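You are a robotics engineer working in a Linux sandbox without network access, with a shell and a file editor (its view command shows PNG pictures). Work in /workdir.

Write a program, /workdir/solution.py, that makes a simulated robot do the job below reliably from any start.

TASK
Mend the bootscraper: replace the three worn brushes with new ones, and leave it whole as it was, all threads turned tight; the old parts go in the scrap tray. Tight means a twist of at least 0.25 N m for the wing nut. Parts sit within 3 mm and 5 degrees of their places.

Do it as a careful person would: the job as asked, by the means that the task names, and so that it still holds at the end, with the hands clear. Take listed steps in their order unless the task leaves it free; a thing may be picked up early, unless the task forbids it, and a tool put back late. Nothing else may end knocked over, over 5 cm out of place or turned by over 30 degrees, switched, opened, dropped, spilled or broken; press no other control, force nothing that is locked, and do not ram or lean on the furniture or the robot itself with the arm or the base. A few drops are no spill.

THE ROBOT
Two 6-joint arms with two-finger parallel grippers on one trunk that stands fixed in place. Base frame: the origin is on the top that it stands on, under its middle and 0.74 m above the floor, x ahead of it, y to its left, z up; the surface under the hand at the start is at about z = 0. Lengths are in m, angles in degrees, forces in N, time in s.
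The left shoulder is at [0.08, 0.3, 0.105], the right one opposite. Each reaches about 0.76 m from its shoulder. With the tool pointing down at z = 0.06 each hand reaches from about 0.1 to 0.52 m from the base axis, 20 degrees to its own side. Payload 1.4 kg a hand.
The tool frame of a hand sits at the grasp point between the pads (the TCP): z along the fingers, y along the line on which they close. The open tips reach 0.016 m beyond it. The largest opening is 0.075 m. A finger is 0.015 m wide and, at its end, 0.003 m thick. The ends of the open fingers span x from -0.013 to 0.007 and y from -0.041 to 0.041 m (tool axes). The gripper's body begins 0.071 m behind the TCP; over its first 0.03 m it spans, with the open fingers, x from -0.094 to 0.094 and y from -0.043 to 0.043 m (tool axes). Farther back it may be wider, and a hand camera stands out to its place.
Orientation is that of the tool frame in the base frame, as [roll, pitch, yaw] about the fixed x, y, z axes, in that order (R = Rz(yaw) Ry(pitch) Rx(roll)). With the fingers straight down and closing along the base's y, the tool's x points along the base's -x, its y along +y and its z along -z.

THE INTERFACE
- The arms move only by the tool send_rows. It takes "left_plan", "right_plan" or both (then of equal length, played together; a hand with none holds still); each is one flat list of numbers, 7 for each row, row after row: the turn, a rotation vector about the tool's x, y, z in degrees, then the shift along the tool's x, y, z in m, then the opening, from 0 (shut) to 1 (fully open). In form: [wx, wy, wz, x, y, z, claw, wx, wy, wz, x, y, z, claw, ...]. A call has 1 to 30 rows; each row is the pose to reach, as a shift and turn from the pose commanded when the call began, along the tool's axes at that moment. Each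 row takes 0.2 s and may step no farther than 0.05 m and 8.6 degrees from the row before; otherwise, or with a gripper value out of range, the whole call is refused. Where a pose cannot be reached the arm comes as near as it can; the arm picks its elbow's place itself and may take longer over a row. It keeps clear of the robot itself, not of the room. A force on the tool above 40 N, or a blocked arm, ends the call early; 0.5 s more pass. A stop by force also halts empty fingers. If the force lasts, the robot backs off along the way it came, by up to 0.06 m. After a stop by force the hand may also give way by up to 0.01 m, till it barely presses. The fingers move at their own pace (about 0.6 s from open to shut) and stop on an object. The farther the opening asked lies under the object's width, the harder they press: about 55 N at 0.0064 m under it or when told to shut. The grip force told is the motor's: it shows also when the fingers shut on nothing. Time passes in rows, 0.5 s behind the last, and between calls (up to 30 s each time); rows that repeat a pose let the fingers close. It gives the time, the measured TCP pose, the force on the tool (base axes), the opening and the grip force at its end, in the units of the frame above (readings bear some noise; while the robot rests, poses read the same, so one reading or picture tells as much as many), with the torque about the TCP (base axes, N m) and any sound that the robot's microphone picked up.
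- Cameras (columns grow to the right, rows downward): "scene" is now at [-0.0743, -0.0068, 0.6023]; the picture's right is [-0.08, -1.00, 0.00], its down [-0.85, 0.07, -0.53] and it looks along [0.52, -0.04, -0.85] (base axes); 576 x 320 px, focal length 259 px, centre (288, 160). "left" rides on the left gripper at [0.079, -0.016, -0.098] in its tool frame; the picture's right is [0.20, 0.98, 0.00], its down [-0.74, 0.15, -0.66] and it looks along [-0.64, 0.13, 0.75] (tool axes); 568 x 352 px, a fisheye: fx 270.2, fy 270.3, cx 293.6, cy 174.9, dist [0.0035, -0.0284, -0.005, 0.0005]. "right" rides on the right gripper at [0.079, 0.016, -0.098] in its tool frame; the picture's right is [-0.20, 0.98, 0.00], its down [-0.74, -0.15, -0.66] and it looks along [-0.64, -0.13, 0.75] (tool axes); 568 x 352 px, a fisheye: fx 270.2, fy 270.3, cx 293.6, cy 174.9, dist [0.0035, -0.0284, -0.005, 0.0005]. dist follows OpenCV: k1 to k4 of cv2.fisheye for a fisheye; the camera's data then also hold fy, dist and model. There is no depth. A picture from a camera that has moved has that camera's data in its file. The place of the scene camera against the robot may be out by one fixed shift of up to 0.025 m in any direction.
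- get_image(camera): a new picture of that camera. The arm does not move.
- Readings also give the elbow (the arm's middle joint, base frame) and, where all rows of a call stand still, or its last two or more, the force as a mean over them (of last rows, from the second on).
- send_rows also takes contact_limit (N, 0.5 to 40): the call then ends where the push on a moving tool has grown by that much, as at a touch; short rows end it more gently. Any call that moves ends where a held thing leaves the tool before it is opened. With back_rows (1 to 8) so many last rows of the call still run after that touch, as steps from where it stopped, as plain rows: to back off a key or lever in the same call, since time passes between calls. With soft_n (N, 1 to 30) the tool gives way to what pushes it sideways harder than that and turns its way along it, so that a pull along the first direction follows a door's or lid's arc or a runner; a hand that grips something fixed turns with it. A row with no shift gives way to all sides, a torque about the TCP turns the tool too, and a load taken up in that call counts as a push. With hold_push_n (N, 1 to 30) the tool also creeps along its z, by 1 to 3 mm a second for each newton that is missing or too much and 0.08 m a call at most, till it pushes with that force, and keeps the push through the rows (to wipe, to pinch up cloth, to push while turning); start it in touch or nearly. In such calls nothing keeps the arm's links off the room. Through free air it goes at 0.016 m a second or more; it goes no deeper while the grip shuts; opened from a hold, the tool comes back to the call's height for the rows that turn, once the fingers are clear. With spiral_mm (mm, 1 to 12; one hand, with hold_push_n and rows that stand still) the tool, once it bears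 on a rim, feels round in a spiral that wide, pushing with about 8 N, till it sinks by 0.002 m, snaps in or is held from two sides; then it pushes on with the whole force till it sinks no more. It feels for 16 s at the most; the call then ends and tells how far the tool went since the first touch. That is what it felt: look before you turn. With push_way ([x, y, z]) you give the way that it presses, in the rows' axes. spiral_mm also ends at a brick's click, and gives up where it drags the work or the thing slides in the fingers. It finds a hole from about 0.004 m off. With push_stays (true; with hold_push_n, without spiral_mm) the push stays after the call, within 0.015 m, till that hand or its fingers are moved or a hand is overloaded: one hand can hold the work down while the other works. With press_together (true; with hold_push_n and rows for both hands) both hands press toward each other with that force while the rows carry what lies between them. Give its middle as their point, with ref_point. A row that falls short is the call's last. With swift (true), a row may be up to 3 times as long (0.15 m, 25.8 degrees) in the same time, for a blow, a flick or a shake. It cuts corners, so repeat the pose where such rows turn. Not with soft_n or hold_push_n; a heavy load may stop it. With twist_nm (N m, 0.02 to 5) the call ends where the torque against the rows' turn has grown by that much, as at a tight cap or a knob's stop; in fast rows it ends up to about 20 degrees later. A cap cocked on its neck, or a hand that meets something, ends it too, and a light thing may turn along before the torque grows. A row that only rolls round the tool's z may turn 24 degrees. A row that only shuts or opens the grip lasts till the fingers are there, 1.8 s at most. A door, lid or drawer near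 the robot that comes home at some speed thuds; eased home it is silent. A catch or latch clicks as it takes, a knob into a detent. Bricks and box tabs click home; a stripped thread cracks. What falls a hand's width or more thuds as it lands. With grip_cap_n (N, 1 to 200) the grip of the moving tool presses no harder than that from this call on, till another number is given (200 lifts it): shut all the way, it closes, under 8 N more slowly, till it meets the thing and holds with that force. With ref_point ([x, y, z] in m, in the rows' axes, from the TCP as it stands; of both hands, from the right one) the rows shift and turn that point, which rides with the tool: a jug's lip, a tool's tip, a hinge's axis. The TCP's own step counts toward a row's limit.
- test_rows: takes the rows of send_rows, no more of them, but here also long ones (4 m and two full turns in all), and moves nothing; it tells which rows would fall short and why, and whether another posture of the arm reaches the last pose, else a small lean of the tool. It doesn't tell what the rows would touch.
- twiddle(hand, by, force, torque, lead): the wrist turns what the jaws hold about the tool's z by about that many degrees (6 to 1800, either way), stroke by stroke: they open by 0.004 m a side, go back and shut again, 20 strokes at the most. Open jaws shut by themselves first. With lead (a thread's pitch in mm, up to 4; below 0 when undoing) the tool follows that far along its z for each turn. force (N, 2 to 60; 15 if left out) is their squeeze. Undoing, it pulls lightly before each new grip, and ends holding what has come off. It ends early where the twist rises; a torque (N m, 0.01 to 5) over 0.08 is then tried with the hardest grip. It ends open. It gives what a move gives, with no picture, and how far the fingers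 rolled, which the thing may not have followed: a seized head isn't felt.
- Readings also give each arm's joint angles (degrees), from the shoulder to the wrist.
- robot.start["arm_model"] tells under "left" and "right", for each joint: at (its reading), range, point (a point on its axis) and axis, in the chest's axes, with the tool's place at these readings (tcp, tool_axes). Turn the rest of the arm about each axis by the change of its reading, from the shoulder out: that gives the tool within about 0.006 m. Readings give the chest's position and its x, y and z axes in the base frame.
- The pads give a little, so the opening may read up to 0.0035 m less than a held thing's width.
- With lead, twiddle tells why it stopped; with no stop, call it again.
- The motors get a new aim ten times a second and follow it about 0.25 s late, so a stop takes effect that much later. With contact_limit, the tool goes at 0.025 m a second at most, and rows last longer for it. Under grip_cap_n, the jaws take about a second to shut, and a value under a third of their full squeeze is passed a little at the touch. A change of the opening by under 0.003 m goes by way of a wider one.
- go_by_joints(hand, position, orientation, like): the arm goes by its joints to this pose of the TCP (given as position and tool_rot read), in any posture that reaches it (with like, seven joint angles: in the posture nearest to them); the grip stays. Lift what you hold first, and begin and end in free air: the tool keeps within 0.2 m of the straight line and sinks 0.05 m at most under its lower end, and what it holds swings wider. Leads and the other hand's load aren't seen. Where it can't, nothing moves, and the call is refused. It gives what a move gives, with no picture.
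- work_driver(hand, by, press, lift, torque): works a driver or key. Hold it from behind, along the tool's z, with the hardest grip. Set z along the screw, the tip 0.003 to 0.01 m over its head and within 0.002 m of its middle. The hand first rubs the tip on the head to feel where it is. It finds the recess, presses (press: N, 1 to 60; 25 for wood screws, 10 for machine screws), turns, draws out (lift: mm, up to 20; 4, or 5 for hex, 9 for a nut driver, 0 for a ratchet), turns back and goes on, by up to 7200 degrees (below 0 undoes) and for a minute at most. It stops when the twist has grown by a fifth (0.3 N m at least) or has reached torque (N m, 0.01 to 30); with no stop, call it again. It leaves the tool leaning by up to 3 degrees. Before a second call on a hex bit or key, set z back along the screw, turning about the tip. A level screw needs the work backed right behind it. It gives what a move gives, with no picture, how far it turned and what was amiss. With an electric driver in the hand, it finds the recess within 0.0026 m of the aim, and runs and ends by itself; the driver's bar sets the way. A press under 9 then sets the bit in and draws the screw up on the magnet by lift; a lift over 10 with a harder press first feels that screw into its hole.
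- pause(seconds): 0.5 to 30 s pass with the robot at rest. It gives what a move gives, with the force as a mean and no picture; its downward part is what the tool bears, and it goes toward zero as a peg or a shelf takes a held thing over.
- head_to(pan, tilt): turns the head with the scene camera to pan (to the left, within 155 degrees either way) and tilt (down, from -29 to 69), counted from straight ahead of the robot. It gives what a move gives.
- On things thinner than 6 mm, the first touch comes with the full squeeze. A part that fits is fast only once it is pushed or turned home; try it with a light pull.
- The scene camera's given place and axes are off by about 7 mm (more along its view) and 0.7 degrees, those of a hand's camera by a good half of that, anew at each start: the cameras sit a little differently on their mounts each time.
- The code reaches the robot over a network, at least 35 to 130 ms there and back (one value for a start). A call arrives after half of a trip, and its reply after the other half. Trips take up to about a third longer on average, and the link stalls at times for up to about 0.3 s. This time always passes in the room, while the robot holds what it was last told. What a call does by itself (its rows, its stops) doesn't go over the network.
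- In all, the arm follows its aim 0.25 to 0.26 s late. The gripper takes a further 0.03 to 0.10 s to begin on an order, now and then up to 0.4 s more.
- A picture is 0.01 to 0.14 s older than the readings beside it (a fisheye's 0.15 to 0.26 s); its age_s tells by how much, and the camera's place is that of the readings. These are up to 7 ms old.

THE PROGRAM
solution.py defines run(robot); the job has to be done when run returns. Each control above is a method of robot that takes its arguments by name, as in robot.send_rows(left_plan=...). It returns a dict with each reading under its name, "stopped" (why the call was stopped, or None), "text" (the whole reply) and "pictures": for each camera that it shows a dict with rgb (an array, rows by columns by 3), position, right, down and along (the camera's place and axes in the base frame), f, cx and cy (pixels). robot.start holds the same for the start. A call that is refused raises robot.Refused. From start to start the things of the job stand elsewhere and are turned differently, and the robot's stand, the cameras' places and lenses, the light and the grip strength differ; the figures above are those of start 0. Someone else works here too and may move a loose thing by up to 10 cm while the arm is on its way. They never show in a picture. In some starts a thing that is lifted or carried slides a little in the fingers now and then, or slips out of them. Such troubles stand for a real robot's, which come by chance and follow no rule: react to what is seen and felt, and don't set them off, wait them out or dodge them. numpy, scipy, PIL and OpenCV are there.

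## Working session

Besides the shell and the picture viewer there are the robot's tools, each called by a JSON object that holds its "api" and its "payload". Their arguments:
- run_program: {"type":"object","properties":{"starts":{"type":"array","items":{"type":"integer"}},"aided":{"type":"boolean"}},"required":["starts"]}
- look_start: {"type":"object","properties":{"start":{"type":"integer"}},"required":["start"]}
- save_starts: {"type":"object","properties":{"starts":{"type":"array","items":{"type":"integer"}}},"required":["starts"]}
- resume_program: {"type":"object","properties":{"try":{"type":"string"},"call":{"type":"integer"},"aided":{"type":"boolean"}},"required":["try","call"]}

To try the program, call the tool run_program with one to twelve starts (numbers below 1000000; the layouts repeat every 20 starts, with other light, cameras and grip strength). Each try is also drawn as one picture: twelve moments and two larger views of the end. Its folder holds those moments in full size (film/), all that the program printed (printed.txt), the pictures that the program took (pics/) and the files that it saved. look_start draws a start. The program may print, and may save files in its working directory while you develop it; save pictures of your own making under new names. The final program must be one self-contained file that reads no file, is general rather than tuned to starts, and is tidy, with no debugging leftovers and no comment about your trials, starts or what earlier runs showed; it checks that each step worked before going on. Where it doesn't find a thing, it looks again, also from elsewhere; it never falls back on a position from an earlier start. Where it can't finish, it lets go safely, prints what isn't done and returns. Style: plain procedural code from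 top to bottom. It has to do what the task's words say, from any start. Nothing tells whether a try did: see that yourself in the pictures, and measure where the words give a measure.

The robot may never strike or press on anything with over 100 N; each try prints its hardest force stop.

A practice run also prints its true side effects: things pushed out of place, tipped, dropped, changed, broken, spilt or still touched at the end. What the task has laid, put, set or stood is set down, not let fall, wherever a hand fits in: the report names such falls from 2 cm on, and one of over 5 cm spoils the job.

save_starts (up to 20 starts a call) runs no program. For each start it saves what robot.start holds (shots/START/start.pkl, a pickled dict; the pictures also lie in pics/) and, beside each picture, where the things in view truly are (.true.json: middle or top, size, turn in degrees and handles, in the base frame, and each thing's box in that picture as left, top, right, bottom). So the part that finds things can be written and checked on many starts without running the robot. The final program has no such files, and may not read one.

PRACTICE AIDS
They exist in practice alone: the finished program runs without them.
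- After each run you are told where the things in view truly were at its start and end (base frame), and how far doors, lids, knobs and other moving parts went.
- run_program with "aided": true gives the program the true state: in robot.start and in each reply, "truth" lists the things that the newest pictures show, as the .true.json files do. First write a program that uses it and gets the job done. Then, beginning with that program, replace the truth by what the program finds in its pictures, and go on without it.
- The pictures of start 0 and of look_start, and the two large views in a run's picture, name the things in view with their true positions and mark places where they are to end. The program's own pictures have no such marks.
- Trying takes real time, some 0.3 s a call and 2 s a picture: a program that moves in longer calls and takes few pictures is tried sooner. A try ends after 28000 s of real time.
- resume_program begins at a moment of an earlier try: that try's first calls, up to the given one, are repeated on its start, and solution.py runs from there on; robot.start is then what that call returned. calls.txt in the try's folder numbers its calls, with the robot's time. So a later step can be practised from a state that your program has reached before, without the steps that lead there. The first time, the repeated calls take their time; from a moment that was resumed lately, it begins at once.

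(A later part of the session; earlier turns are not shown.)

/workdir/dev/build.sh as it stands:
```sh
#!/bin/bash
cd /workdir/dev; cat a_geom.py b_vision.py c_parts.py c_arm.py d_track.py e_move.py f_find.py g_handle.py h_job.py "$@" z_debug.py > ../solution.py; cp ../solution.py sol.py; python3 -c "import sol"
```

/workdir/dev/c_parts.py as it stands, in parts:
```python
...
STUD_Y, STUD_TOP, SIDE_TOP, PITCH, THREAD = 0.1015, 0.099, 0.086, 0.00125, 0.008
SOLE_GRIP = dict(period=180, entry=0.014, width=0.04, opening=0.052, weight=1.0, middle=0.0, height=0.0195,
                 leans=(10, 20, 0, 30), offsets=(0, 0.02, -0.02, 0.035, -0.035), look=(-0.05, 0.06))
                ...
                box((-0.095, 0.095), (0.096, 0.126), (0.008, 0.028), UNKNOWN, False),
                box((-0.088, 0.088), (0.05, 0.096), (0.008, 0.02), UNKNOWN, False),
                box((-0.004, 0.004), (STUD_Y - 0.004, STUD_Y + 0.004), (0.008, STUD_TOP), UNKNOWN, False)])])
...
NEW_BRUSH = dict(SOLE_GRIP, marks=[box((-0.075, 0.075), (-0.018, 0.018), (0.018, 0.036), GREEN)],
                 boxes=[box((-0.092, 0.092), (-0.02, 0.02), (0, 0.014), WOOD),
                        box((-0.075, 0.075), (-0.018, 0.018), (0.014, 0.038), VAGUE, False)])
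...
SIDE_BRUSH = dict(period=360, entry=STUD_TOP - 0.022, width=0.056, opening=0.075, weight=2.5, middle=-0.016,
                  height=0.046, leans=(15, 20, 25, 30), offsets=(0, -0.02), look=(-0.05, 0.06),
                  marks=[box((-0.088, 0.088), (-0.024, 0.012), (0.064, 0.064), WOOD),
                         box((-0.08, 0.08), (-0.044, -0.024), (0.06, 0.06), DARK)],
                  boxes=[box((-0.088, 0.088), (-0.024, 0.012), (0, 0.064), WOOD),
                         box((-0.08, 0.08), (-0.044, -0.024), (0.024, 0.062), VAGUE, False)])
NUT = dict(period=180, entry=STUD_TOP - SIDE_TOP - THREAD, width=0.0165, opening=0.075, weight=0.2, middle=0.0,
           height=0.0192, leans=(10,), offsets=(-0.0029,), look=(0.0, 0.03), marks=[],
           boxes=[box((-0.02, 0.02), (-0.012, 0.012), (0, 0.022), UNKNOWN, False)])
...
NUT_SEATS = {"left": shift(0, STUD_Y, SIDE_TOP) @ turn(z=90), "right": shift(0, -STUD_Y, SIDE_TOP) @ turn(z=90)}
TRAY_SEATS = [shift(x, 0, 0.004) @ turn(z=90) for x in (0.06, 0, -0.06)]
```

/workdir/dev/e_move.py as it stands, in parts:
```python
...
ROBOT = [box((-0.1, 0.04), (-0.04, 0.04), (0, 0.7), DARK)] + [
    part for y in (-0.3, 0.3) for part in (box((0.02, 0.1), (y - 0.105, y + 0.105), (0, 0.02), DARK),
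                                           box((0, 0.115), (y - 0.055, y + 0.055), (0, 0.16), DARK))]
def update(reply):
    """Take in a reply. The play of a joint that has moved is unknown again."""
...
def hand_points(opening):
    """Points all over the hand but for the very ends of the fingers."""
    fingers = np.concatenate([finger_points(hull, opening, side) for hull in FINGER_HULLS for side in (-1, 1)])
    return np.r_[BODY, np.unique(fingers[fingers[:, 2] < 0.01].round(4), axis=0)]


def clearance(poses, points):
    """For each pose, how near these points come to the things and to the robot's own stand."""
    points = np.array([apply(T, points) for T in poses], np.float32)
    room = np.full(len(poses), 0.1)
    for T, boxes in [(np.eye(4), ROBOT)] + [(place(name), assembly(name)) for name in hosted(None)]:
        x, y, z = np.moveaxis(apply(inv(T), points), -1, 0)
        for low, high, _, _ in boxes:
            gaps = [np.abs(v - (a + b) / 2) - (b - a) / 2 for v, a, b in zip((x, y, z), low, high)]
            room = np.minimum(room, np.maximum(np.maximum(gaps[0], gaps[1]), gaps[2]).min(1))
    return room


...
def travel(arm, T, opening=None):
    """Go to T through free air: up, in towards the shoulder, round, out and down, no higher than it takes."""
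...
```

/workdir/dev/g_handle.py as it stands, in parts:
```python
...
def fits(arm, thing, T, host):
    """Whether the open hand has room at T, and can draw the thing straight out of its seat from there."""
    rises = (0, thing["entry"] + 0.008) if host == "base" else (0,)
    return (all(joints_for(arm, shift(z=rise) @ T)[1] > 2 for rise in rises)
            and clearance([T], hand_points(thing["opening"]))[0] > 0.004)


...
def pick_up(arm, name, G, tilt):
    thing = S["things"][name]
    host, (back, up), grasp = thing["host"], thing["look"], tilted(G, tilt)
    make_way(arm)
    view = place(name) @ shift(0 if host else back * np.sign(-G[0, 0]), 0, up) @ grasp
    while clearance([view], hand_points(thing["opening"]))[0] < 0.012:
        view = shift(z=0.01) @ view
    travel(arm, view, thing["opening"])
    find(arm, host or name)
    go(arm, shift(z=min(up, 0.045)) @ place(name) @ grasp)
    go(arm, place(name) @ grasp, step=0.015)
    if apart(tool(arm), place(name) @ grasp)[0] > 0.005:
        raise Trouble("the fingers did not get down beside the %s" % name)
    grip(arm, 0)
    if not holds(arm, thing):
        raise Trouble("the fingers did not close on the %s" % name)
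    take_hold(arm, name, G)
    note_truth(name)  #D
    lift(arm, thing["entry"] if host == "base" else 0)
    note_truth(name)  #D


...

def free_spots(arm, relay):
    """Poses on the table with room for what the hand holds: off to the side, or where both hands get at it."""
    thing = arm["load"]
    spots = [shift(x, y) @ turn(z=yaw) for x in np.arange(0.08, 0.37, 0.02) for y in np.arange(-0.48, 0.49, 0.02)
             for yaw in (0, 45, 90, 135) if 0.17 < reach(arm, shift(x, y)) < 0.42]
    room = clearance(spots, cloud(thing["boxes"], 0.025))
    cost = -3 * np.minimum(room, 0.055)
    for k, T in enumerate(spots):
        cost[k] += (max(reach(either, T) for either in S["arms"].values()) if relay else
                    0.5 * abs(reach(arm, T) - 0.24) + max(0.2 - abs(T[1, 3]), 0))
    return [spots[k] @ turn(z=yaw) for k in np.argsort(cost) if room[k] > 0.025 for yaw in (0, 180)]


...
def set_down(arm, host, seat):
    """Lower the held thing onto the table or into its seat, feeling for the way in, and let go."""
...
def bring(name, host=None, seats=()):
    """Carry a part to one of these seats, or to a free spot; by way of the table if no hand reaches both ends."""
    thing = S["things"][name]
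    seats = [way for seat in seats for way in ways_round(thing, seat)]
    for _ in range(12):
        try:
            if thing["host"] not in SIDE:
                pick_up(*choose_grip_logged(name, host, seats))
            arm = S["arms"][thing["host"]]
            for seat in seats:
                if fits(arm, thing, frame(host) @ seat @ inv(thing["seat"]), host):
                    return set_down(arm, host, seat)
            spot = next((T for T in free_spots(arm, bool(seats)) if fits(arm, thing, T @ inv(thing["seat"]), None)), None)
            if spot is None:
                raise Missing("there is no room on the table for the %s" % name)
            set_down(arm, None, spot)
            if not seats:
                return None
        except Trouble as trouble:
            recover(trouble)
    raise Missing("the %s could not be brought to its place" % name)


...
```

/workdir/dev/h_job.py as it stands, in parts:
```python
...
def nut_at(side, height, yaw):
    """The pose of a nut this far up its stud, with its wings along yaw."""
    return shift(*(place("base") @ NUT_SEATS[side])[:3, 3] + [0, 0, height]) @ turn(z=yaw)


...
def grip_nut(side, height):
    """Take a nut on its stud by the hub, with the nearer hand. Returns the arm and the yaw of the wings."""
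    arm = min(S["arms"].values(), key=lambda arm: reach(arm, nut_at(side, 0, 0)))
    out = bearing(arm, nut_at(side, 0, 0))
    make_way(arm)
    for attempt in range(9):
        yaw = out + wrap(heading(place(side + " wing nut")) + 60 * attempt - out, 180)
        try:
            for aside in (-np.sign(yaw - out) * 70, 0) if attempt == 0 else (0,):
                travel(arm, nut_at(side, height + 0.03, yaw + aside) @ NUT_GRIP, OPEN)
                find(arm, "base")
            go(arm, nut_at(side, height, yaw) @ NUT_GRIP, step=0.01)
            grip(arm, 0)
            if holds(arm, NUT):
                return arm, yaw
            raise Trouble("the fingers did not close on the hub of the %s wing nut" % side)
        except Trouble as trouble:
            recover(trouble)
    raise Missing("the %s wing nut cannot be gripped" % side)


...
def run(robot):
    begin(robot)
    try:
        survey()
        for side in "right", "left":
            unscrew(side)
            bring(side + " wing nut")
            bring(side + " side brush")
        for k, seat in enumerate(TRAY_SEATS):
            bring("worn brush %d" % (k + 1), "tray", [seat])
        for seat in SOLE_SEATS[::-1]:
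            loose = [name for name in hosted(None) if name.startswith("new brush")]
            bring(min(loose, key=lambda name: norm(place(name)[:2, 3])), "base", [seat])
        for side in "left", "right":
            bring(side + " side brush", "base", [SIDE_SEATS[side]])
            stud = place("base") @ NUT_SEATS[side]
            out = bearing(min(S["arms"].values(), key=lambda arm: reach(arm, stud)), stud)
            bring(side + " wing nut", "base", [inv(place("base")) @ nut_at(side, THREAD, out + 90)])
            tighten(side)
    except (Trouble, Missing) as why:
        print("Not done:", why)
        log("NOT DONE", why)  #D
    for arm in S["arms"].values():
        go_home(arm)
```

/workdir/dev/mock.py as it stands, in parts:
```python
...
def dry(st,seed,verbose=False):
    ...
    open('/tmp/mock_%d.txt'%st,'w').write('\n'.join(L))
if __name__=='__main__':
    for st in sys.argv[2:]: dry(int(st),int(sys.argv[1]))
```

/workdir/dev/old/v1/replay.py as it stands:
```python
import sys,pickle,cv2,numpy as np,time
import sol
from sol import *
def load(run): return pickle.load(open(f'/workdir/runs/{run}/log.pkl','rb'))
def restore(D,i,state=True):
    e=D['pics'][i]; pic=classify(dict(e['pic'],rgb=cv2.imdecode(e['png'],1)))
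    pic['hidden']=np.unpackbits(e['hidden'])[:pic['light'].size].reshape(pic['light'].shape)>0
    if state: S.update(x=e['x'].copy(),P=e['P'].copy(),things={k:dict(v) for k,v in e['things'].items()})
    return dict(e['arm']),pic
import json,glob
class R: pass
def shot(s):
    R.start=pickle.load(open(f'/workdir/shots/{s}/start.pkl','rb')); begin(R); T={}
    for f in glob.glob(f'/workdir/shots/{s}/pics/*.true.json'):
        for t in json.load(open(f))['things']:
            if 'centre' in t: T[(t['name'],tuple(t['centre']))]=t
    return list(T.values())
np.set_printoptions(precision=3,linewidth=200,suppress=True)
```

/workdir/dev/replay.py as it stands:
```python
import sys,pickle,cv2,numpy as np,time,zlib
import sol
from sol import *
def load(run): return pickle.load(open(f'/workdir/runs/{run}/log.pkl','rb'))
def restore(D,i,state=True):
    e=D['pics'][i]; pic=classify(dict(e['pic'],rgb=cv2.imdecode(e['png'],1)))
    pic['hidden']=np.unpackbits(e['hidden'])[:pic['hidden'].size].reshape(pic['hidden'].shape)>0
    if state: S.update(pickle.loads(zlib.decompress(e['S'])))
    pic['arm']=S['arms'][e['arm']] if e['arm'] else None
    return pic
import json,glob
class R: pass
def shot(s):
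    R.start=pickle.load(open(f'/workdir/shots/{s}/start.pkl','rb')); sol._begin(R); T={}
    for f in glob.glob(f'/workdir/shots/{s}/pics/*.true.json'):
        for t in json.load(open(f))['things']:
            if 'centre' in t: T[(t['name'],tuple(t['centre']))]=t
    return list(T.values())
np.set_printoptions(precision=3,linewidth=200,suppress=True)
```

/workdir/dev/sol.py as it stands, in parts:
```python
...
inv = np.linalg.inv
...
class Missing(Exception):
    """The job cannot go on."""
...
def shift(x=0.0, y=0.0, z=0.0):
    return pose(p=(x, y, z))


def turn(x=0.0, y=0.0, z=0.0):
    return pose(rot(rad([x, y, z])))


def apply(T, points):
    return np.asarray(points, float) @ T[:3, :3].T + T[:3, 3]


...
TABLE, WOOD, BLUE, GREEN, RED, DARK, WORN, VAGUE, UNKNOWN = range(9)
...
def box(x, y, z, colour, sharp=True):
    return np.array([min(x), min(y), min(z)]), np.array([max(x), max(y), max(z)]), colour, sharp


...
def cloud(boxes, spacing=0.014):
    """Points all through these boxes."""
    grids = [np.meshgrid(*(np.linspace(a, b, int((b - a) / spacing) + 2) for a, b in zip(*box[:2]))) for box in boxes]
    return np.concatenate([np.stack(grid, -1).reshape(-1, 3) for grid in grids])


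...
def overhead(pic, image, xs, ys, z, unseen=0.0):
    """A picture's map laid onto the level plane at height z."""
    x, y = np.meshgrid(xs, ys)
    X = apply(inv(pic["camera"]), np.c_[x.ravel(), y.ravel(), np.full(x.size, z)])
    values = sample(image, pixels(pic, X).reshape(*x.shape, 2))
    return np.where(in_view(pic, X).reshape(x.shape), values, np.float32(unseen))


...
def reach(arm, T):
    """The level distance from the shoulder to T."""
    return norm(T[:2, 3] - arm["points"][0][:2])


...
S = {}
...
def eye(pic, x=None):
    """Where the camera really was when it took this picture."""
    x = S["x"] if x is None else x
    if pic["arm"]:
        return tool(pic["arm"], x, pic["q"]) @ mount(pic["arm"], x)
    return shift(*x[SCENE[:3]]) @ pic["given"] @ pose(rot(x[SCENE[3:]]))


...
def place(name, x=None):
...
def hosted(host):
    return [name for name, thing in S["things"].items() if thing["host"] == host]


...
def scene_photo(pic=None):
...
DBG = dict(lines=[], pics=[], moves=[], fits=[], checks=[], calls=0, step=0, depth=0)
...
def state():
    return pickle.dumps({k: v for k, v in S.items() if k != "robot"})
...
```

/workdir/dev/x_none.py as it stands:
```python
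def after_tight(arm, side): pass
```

```bash
cd /workdir/dev; sed -i 's/width=0.04, opening=0.052/width=0.04, opening=0.05/' c_parts.py; sed -i 's/hand_points(thing\["opening"\]))\[0\] > 0.004/hand_points(thing["opening"]))[0] > 0.003/' g_handle.py; ./build.sh x_none.py
cat >> mock.py <<'E'
    
E
python3 - <<'E'
s=open('mock.py').read()
s=s.replace("if __name__=='__main__':\n    for st in sys.argv[2:]: dry(int(st),int(sys.argv[1]))\n    \n","""    return draw(st,m.L)
def draw(st,L):
    im=np.full((320,520,3),235,np.uint8); px=lambda P:np.round(np.c_[260-400*P[:,1],300-400*P[:,0]]).astype(np.int32)
    def poly(T,b,c): cv2.polylines(im,[px(apply(T,[(b[0][0],b[0][1],0),(b[1][0],b[0][1],0),(b[1][0],b[1][1],0),(b[0][0],b[1][1],0)]))],True,c,1)
    for b in ROBOT: poly(np.eye(4),b,(0,0,0))
    poly(shift(*L['centre'][:2]),box((-.096,.096),(-.21,.21),(0,0),0),(150,150,150))
    for c in DBG['checks']+[(0,0,zlib.compress(state()))]:
        S.update(pickle.loads(zlib.decompress(c[2])))
        for n in hosted(None):
            for b in S['things'][n]['boxes'][:2]: poly(place(n),b,{'n':(0,160,0),'b':(200,0,0),'t':(0,0,200),'w':(0,100,160)}.get(n[0],(160,0,160)))
    for e,f in zip(DBG['moves'],DBG['moves'][1:]):
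        if e['load'] and not f['load'] and e['tool'][2,3]<.022: cv2.circle(im,tuple(px(e['tool'][None,:3,3])[0]),3,(0,120,255),-1)
    cv2.putText(im,str(st),(4,16),0,.6,(0,0,0),2); return im
if __name__=='__main__':
    ims=[dry(int(st),int(sys.argv[1])) for st in sys.argv[2:]]
    while len(ims)%3: ims.append(ims[0]*0)
    cv2.imwrite('/workdir/pics/m.png',np.vstack([np.hstack(ims[i:i+3]) for i in range(0,len(ims),3)]))
""")
open('mock.py','w').write(s)
E
time python3 mock.py 0 0 2 3 4 5 8 13 15 17 2>&1 | cut -c1-400
```

```text
start 0 t 446 cpu 15 leaf 53 spare [-57.2, -45.5, -12.1, -11.4] | rs:r15 ls:r15 wb:r10 wb:r0 wb:r0 nb:r10/5 nb:l10 nb:r10 nb:l10 ls:r15 lw:r10 lw:l10 rs:l15 rs:r15 rw:r10 []
start 2 t 359 cpu 12 leaf 27 spare [-12.1, -11.4, -5.3, -1.4] | rs:r15 ls:l15 wb:r10 wb:r0 wb:r0 nb:l10 nb:l10 nb:l10 ls:l15 lw:l10 rs:l15 rs:r15 rw:r10 []
Not done: there is no room on the table for the worn brush 2
start 3 t 140 cpu 5 leaf 54 spare [-12.1, 0.7, 1.4, 1.6] | rs:l15 ls:l15 wb:r20 wb:l10 ['NOT DONE there is no room on the table for the worn brush 2']
Not done: there is no room on the table for the worn brush 2
start 4 t 145 cpu 5 leaf 46 spare [-12.8, 0.4, 0.4, 0.8] | rs:l15 ls:l15 wb:r10 wb:l10 ['NOT DONE there is no room on the table for the worn brush 2']
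start 5 t 374 cpu 9 leaf 53 spare [-12.7, -11.7, -9.0, -4.8] | rs:r15 ls:l15 wb:r10 wb:r0 wb:r0 nb:l10 nb:l10 nb:l10 ls:l15 lw:l10 rs:r15 rw:r10 []
Not done: there is no room on the table for the worn brush 2
start 8 t 139 cpu 4 leaf 67 spare [-12.1, 0.4, 0.7, 0.7] | rs:l15 ls:l15 wb:r20 wb:l10 ['NOT DONE there is no room on the table for the worn brush 2']
Not done: there is no room on the table for the left side brush
start 13 t 102 cpu 2 leaf 77 spare [-5.3, 0.3, 0.5, 0.9] | rs:r15 ls:r15 ['NOT DONE there is no room on the table for the left side brush']
Trying again: the right hand cannot reach [0.11 0.   0.67]
Trying again: the right hand cannot reach [0.11 0.   0.67]
Trying again: the right hand cannot reach [0.11 0.   0.67]
Trying again: the right hand cannot reach [0.11 0.   0.67]
Trying again: the right hand cannot reach [0.11 0.   0.67]
Trying again: the right hand cannot reach [0.11 0.   0.67]
Trying again: the right hand cannot reach [0.11 0.   0.67]
Trying again: the right hand cannot reach [0.11 0.   0.67]
Trying again: the right hand cannot reach [0.11 0.   0.67]
Trying again: the right hand cannot reach [0.11 0.   0.67]
Trying again: the right hand cannot reach [0.11 0.   0.67]
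Trying again: the right hand cannot reach [0.11 0.   0.67]
Not done: the left side brush could not be brought to its place
start 15 t 228 cpu 11 leaf 45 spare [-13.1, -11.1, -8.7, -6.4] | rs:r15 ls:r15 wb:r10 wb:r0 wb:r0 nb:r20 nb:l20 nb:l10 ls:r15 ls:r15 ls:r15 ls:r15 ls:r15 ls:r15 ls:r15 ls:r15 ls:r15 ls:r15 ls:r15 ls:r15 ['TROUBLE the right hand cannot reach [0.11 0.   0.67]', 'TROUBLE the right hand cannot reach [0.11 0.   0.67]', 'TROUBLE the right hand cannot reach [0.11 0.   0.67]']
start 17 t 376 cpu 11 leaf 52 spare [-12.7, -11.7, -9.0, -6.1] | rs:r15 ls:l15 wb:r10 wb:r0 wb:r0 nb:r10 nb:l10 nb:l10 ls:l15 lw:l10 rs:r15 rw:r10 []
real	1m14.954s
user	1m14.669s
sys	0m0.452s
```

View /workdir/pics/m.png

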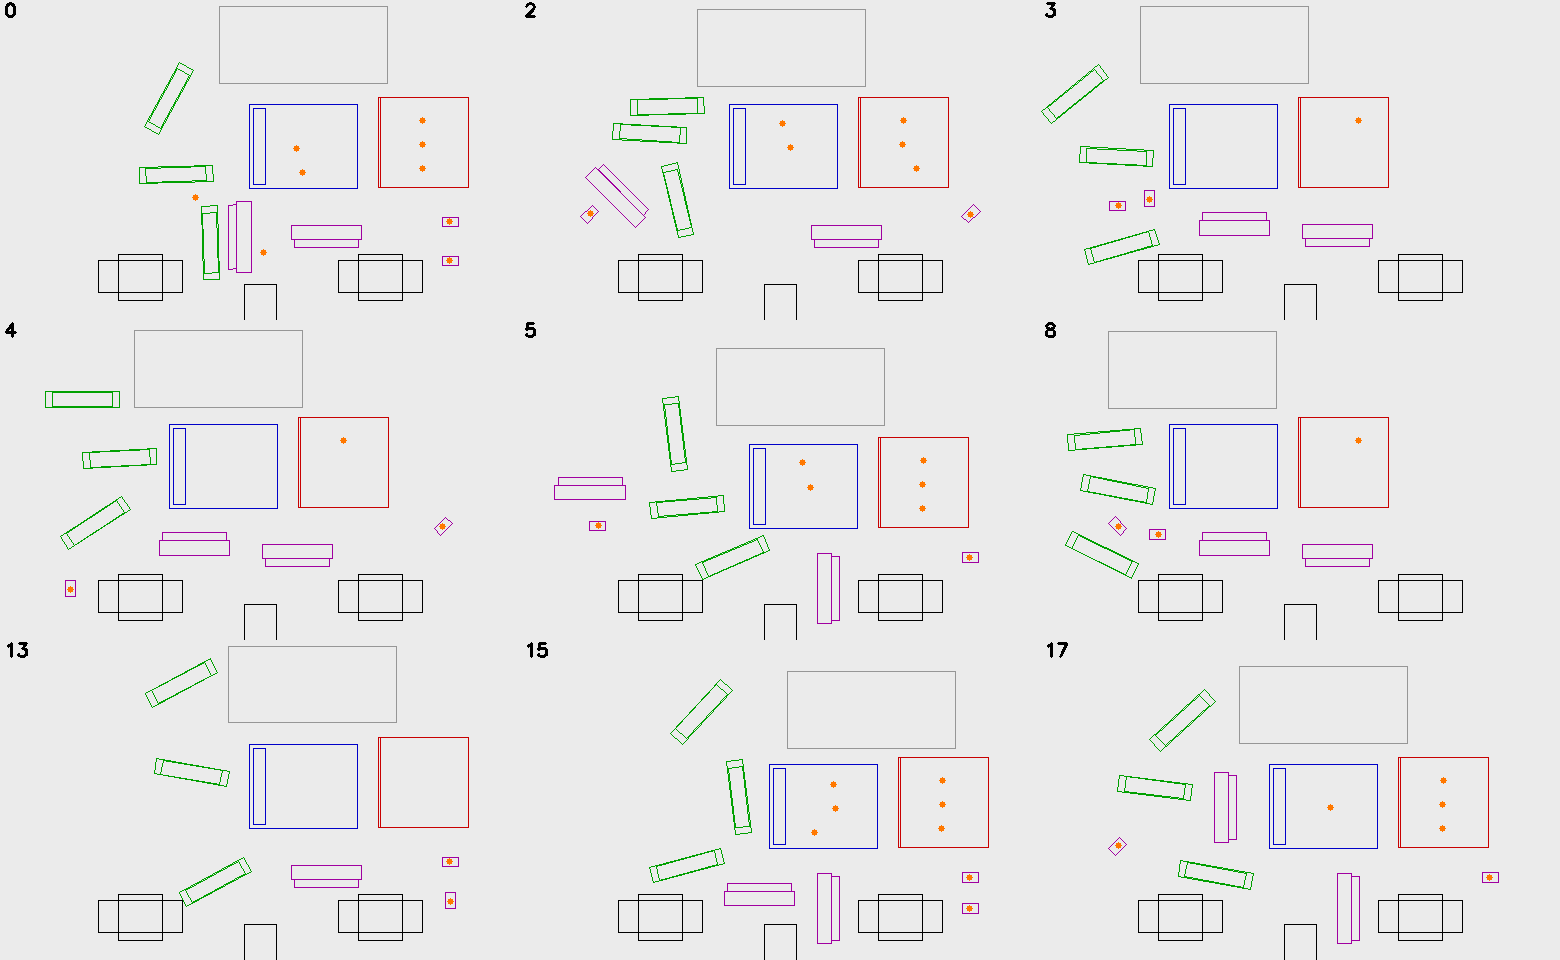

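```bash
cd /workdir/dev; python3 - <<'E'
s=open('c_parts.py').read()
s=s.replace("for x in (0.06, 0, -0.06)]","for x in (0.065, 0, -0.065)]").replace("(0.05, 0.096), (0.008, 0.02)","(0.065, 0.096), (0.008, 0.02)")
open('c_parts.py','w').write(s)
s=open('e_move.py').read()
s=s.replace('def clearance(poses, points):','def clearance(poses, points, reserved=()):').replace("[(np.eye(4), ROBOT)] + [","[(np.eye(4), ROBOT), *reserved] + [")
open('e_move.py','w').write(s)
s=open('g_handle.py').read()
a=s.index('def free_spots'); b=s.index('FEEL =')
s=s[:a]+'''def free_spots(kind, arms, reserved=()):
    """Poses on the table with room for a thing, best first: off to one hand's side, or handy for both."""
    spots = [shift(x, y) @ turn(z=yaw) for x in np.arange(0.02, 0.45, 0.02) for y in np.arange(-0.48, 0.53, 0.02)
             if all(0.165 < reach(arm, shift(x, y)) < 0.42 for arm in arms) for yaw in (0, 45, 90, 135)]
    room = clearance(spots, cloud(kind["boxes"], 0.025), reserved)
    cost = -4 * np.minimum(room, 0.05)
    for k, T in enumerate(spots):
        far = max(reach(arm, T) for arm in arms)
        cost[k] += far + abs(T[0, 0]) / 20 if len(arms) > 1 else 0.4 * abs(far - 0.24) + 0.5 * max(0.2 - abs(T[1, 3]), 0)
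    return [spots[k] for k in np.argsort(cost) if room[k] > 0.022]


def nearer_arm(T):
    return min(S["arms"].values(), key=lambda arm: reach(arm, T))


def parking(arm, relay):
    """Where to put the held thing for now. Room is kept for handing brushes over and for the side brushes."""
    thing, both, reserved = arm["load"], list(S["arms"].values()), []
    if not relay:
        reserved = [(T, [box((-0.1, 0.1), (-0.032, 0.032), (0, 0.04), DARK)]) for T in free_spots(NEW_BRUSH, both)[:1]]
        for name in hosted("base") if thing["boxes"] is NUT["boxes"] else []:
            if name.endswith("side brush"):
                reserved += [(T, SIDE_BRUSH["boxes"]) for T in free_spots(SIDE_BRUSH, [nearer_arm(place(name))], reserved)[:1]]
    for arms, kept in (both if relay else [arm], reserved), ([arm], []):
        for T in free_spots(thing, arms, kept)[:60]:
            for way in T, T @ turn(z=180):
                if fits(arm, thing, way @ inv(thing["seat"]), None):
                    return way
    raise Missing("there is no room on the table for the %s" % thing["name"])


'''+s[b:]
a=s.index('            spot = next(('); b=s.index('            if not seats:')
s=s[:a]+'            set_down(arm, None, parking(arm, bool(seats)))\n'+s[b:]
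a=s.index('    view = place(name)'); b=s.index('    travel(arm, view')
s=s[:a]+'''    for share, higher in (1, 0), (1, 0.02), (0.5, 0.02), (0, 0.02), (0, 0.05):
        view = place(name) @ shift(0 if host else -share * back * np.sign(G[0, 0]), 0, up + higher) @ grasp
        if clearance([view], hand_points(thing["opening"]))[0] > 0.012:
            break
'''+s[b:]
open('g_handle.py','w').write(s)
s=open('h_job.py').read()
s=s.replace('''min(S["arms"].values(), key=lambda arm: reach(arm, nut_at(side, 0, 0)))''','nearer_arm(nut_at(side, 0, 0))').replace('''min(S["arms"].values(), key=lambda arm: reach(arm, stud))''','nearer_arm(stud)')
open('h_job.py','w').write(s)
E
./build.sh x_none.py; (python3 mock.py 0 0 2 3 4 5 8 13 15 17 2>&1 | cut -c1-400); grep -B1 -A1 "spare -[0-9][0-9]" /tmp/mock_0.txt | cut -c1-120 | head -30
```

```text
start 0 t 364 cpu 11 leaf 51 spare [-25.8, -13.0, -7.7, 0.3] | rs:r15 ls:r15 wb:r10 wb:r10 wb:r10 nb:r10 nb:l10 nb:r10 nb:l10 ls:r15 lw:l10 rs:r15 rw:r10 []
start 2 t 342 cpu 11 leaf 27 spare [-12.5, -11.4, 0.4, 0.6] | rs:r15 ls:l15 wb:r10 wb:r10 wb:r10 nb:l10 nb:l10 nb:l10 ls:l15 lw:l10 rs:r15 rw:r10 []
start 3 t 412 cpu 16 leaf 38 spare [-11.2, -10.3, -2.4, -1.5] | rs:l15 ls:l15 wb:r20 wb:l10 wb:r10 wb:l10 nb:l10 nb:l10 nb:l10/5 ls:l15 lw:l10 rs:l15 rw:l10 []
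start 4 t 432 cpu 15 leaf 3 spare [-12.6, -11.5, -4.7, -1.5] | rs:l15 ls:l15 wb:r10 wb:l10 wb:r10 wb:r20 nb:l10 nb:l10 nb:l10 ls:l15 lw:l10 rs:l15 rw:r10 rw:l10 []
start 5 t 360 cpu 13 leaf 48 spare [-13.1, -11.7, 0.5, 0.6] | rs:r15 ls:l15 wb:r10 wb:r10 wb:r10 nb:l10 nb:l10 nb:l10 ls:l15 lw:l10 rs:r15 rw:r10 []
start 8 t 383 cpu 15 leaf 45 spare [-27.2, -24.5, -11.2, -9.6] | rs:l15 ls:l15 wb:r20 wb:l10 wb:r10 wb:l10 nb:l10 nb:l10 nb:l10 ls:l15 lw:l10 rs:l15 rw:l10 []
start 13 t 372 cpu 12 leaf 28 spare [-13.0, -7.7, 0.1, 0.2] | rs:r15 ls:r15 wb:r10 wb:r10 wb:r10 nb:r10 nb:l10 nb:r10 nb:l30/-5 ls:r15 lw:l10 rs:r15 rw:r10 []
start 15 t 344 cpu 11 leaf 41 spare [-13.3, -11.1, -4.8, -4.2] | rs:r15 ls:r15 wb:r10 wb:r10 wb:r10 nb:r20 nb:l20 nb:l10 ls:r15 lw:r10 rs:r15 rw:r10 []
start 17 t 366 cpu 11 leaf 52 spare [-13.1, -11.7, -6.1, 0.5] | rs:r15 ls:l15 wb:r10 wb:r10 wb:r10 nb:r10 nb:l10 nb:l10 ls:l15 lw:l10 rs:r15 rw:r10 []
t119 c75 r [384.9 -88.1  56.5] yaw 90.0 z [-0.   9.9] lag [ 0.2  0.7  0.7 -0.4  0.2  0.3] F [0 0 0] Mz 0 gap 40.0 50   
 travel height 0.24 spare -13.0 rows 16
t123 c76 r [ 395.  -388.    68.5] yaw 90.0 z [0.  9.9] lag [ 0.3 -0.3 -0.3  0.4  0.2  0.3] F [0 0 0] Mz 0 gap 40.0 50   
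--
t151 c95 r [144.  124.9  34.5] yaw -178.0 z [-9.9 -0.4] lag [-0.2  0.8  0.7 -0.4  0.3 -0.3] F [0 0 0] Mz 0 gap 40.0 50  
 travel height 0.23 spare -25.8 rows 30
t157 c96 r [ 447.  -108.    61.5] yaw 90.0 z [0.  9.9] lag [ 0.3 -0.2 -0.3  0.4  0.3  0.3] F [0 0 0] Mz 0 gap 40.0 50   
```

View /workdir/pics/m.png

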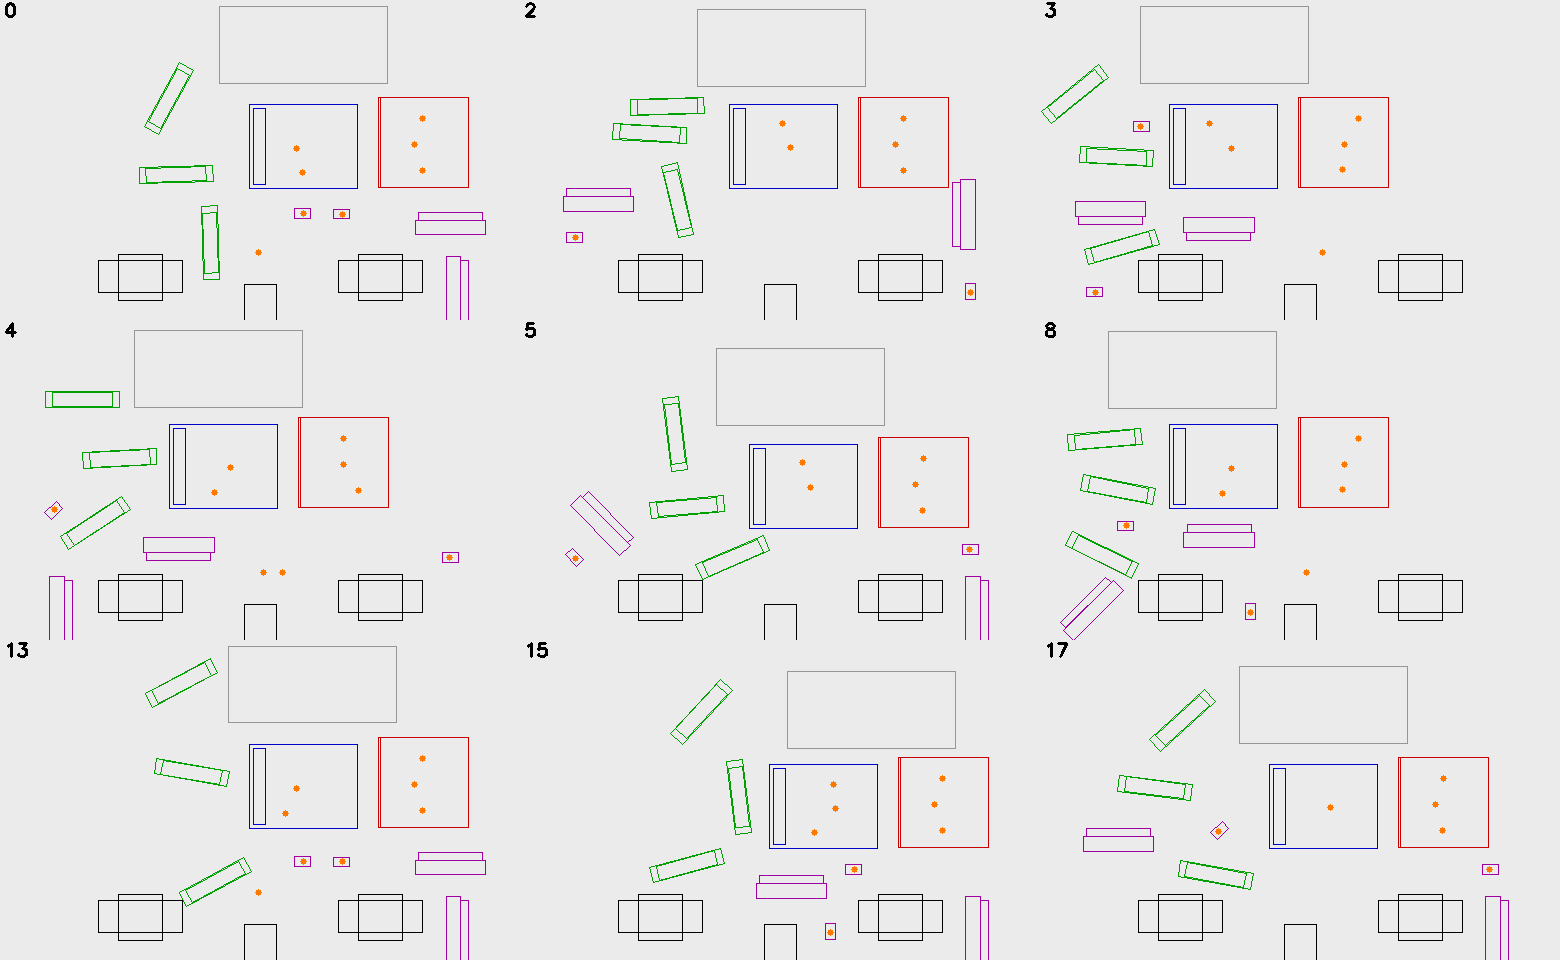

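```bash
cd /workdir/dev; cat > t_table.py <<'E'
from replay import *
ims=[]
for s in (6,10,3,16,13,1):
    T=shot(s); p=scene_photo(R.start['pictures']['scene']); xs=np.arange(-.25,.8,.002); ys=np.arange(-.8,.8,.002)
    im=np.stack([overhead(p,p['img'][...,c],xs,ys,0) for c in(2,1,0)],-1).transpose(1,0,2)[::-1,::-1]; im=np.ascontiguousarray(np.clip(im*1.4,0,255).astype(np.uint8))
    for x in np.arange(-.2,.8,.1): cv2.line(im,(0,int((.8-x)/.002)),(800,int((.8-x)/.002)),(0,255,255) if abs(x)<.01 else (90,90,90),1)
    for y in np.arange(-.7,.8,.1): cv2.line(im,(int((.8-y)/.002),0),(int((.8-y)/.002),600),(0,255,255) if abs(y)<.01 or abs(abs(y)-.5)<.01 else (90,90,90),1)
    ims.append(im)
cv2.imwrite('/workdir/pics/m.png',np.vstack([np.hstack(ims[i:i+2]) for i in range(0,6,2)]))
E
python3 t_table.py
```

```text
(no output)
```

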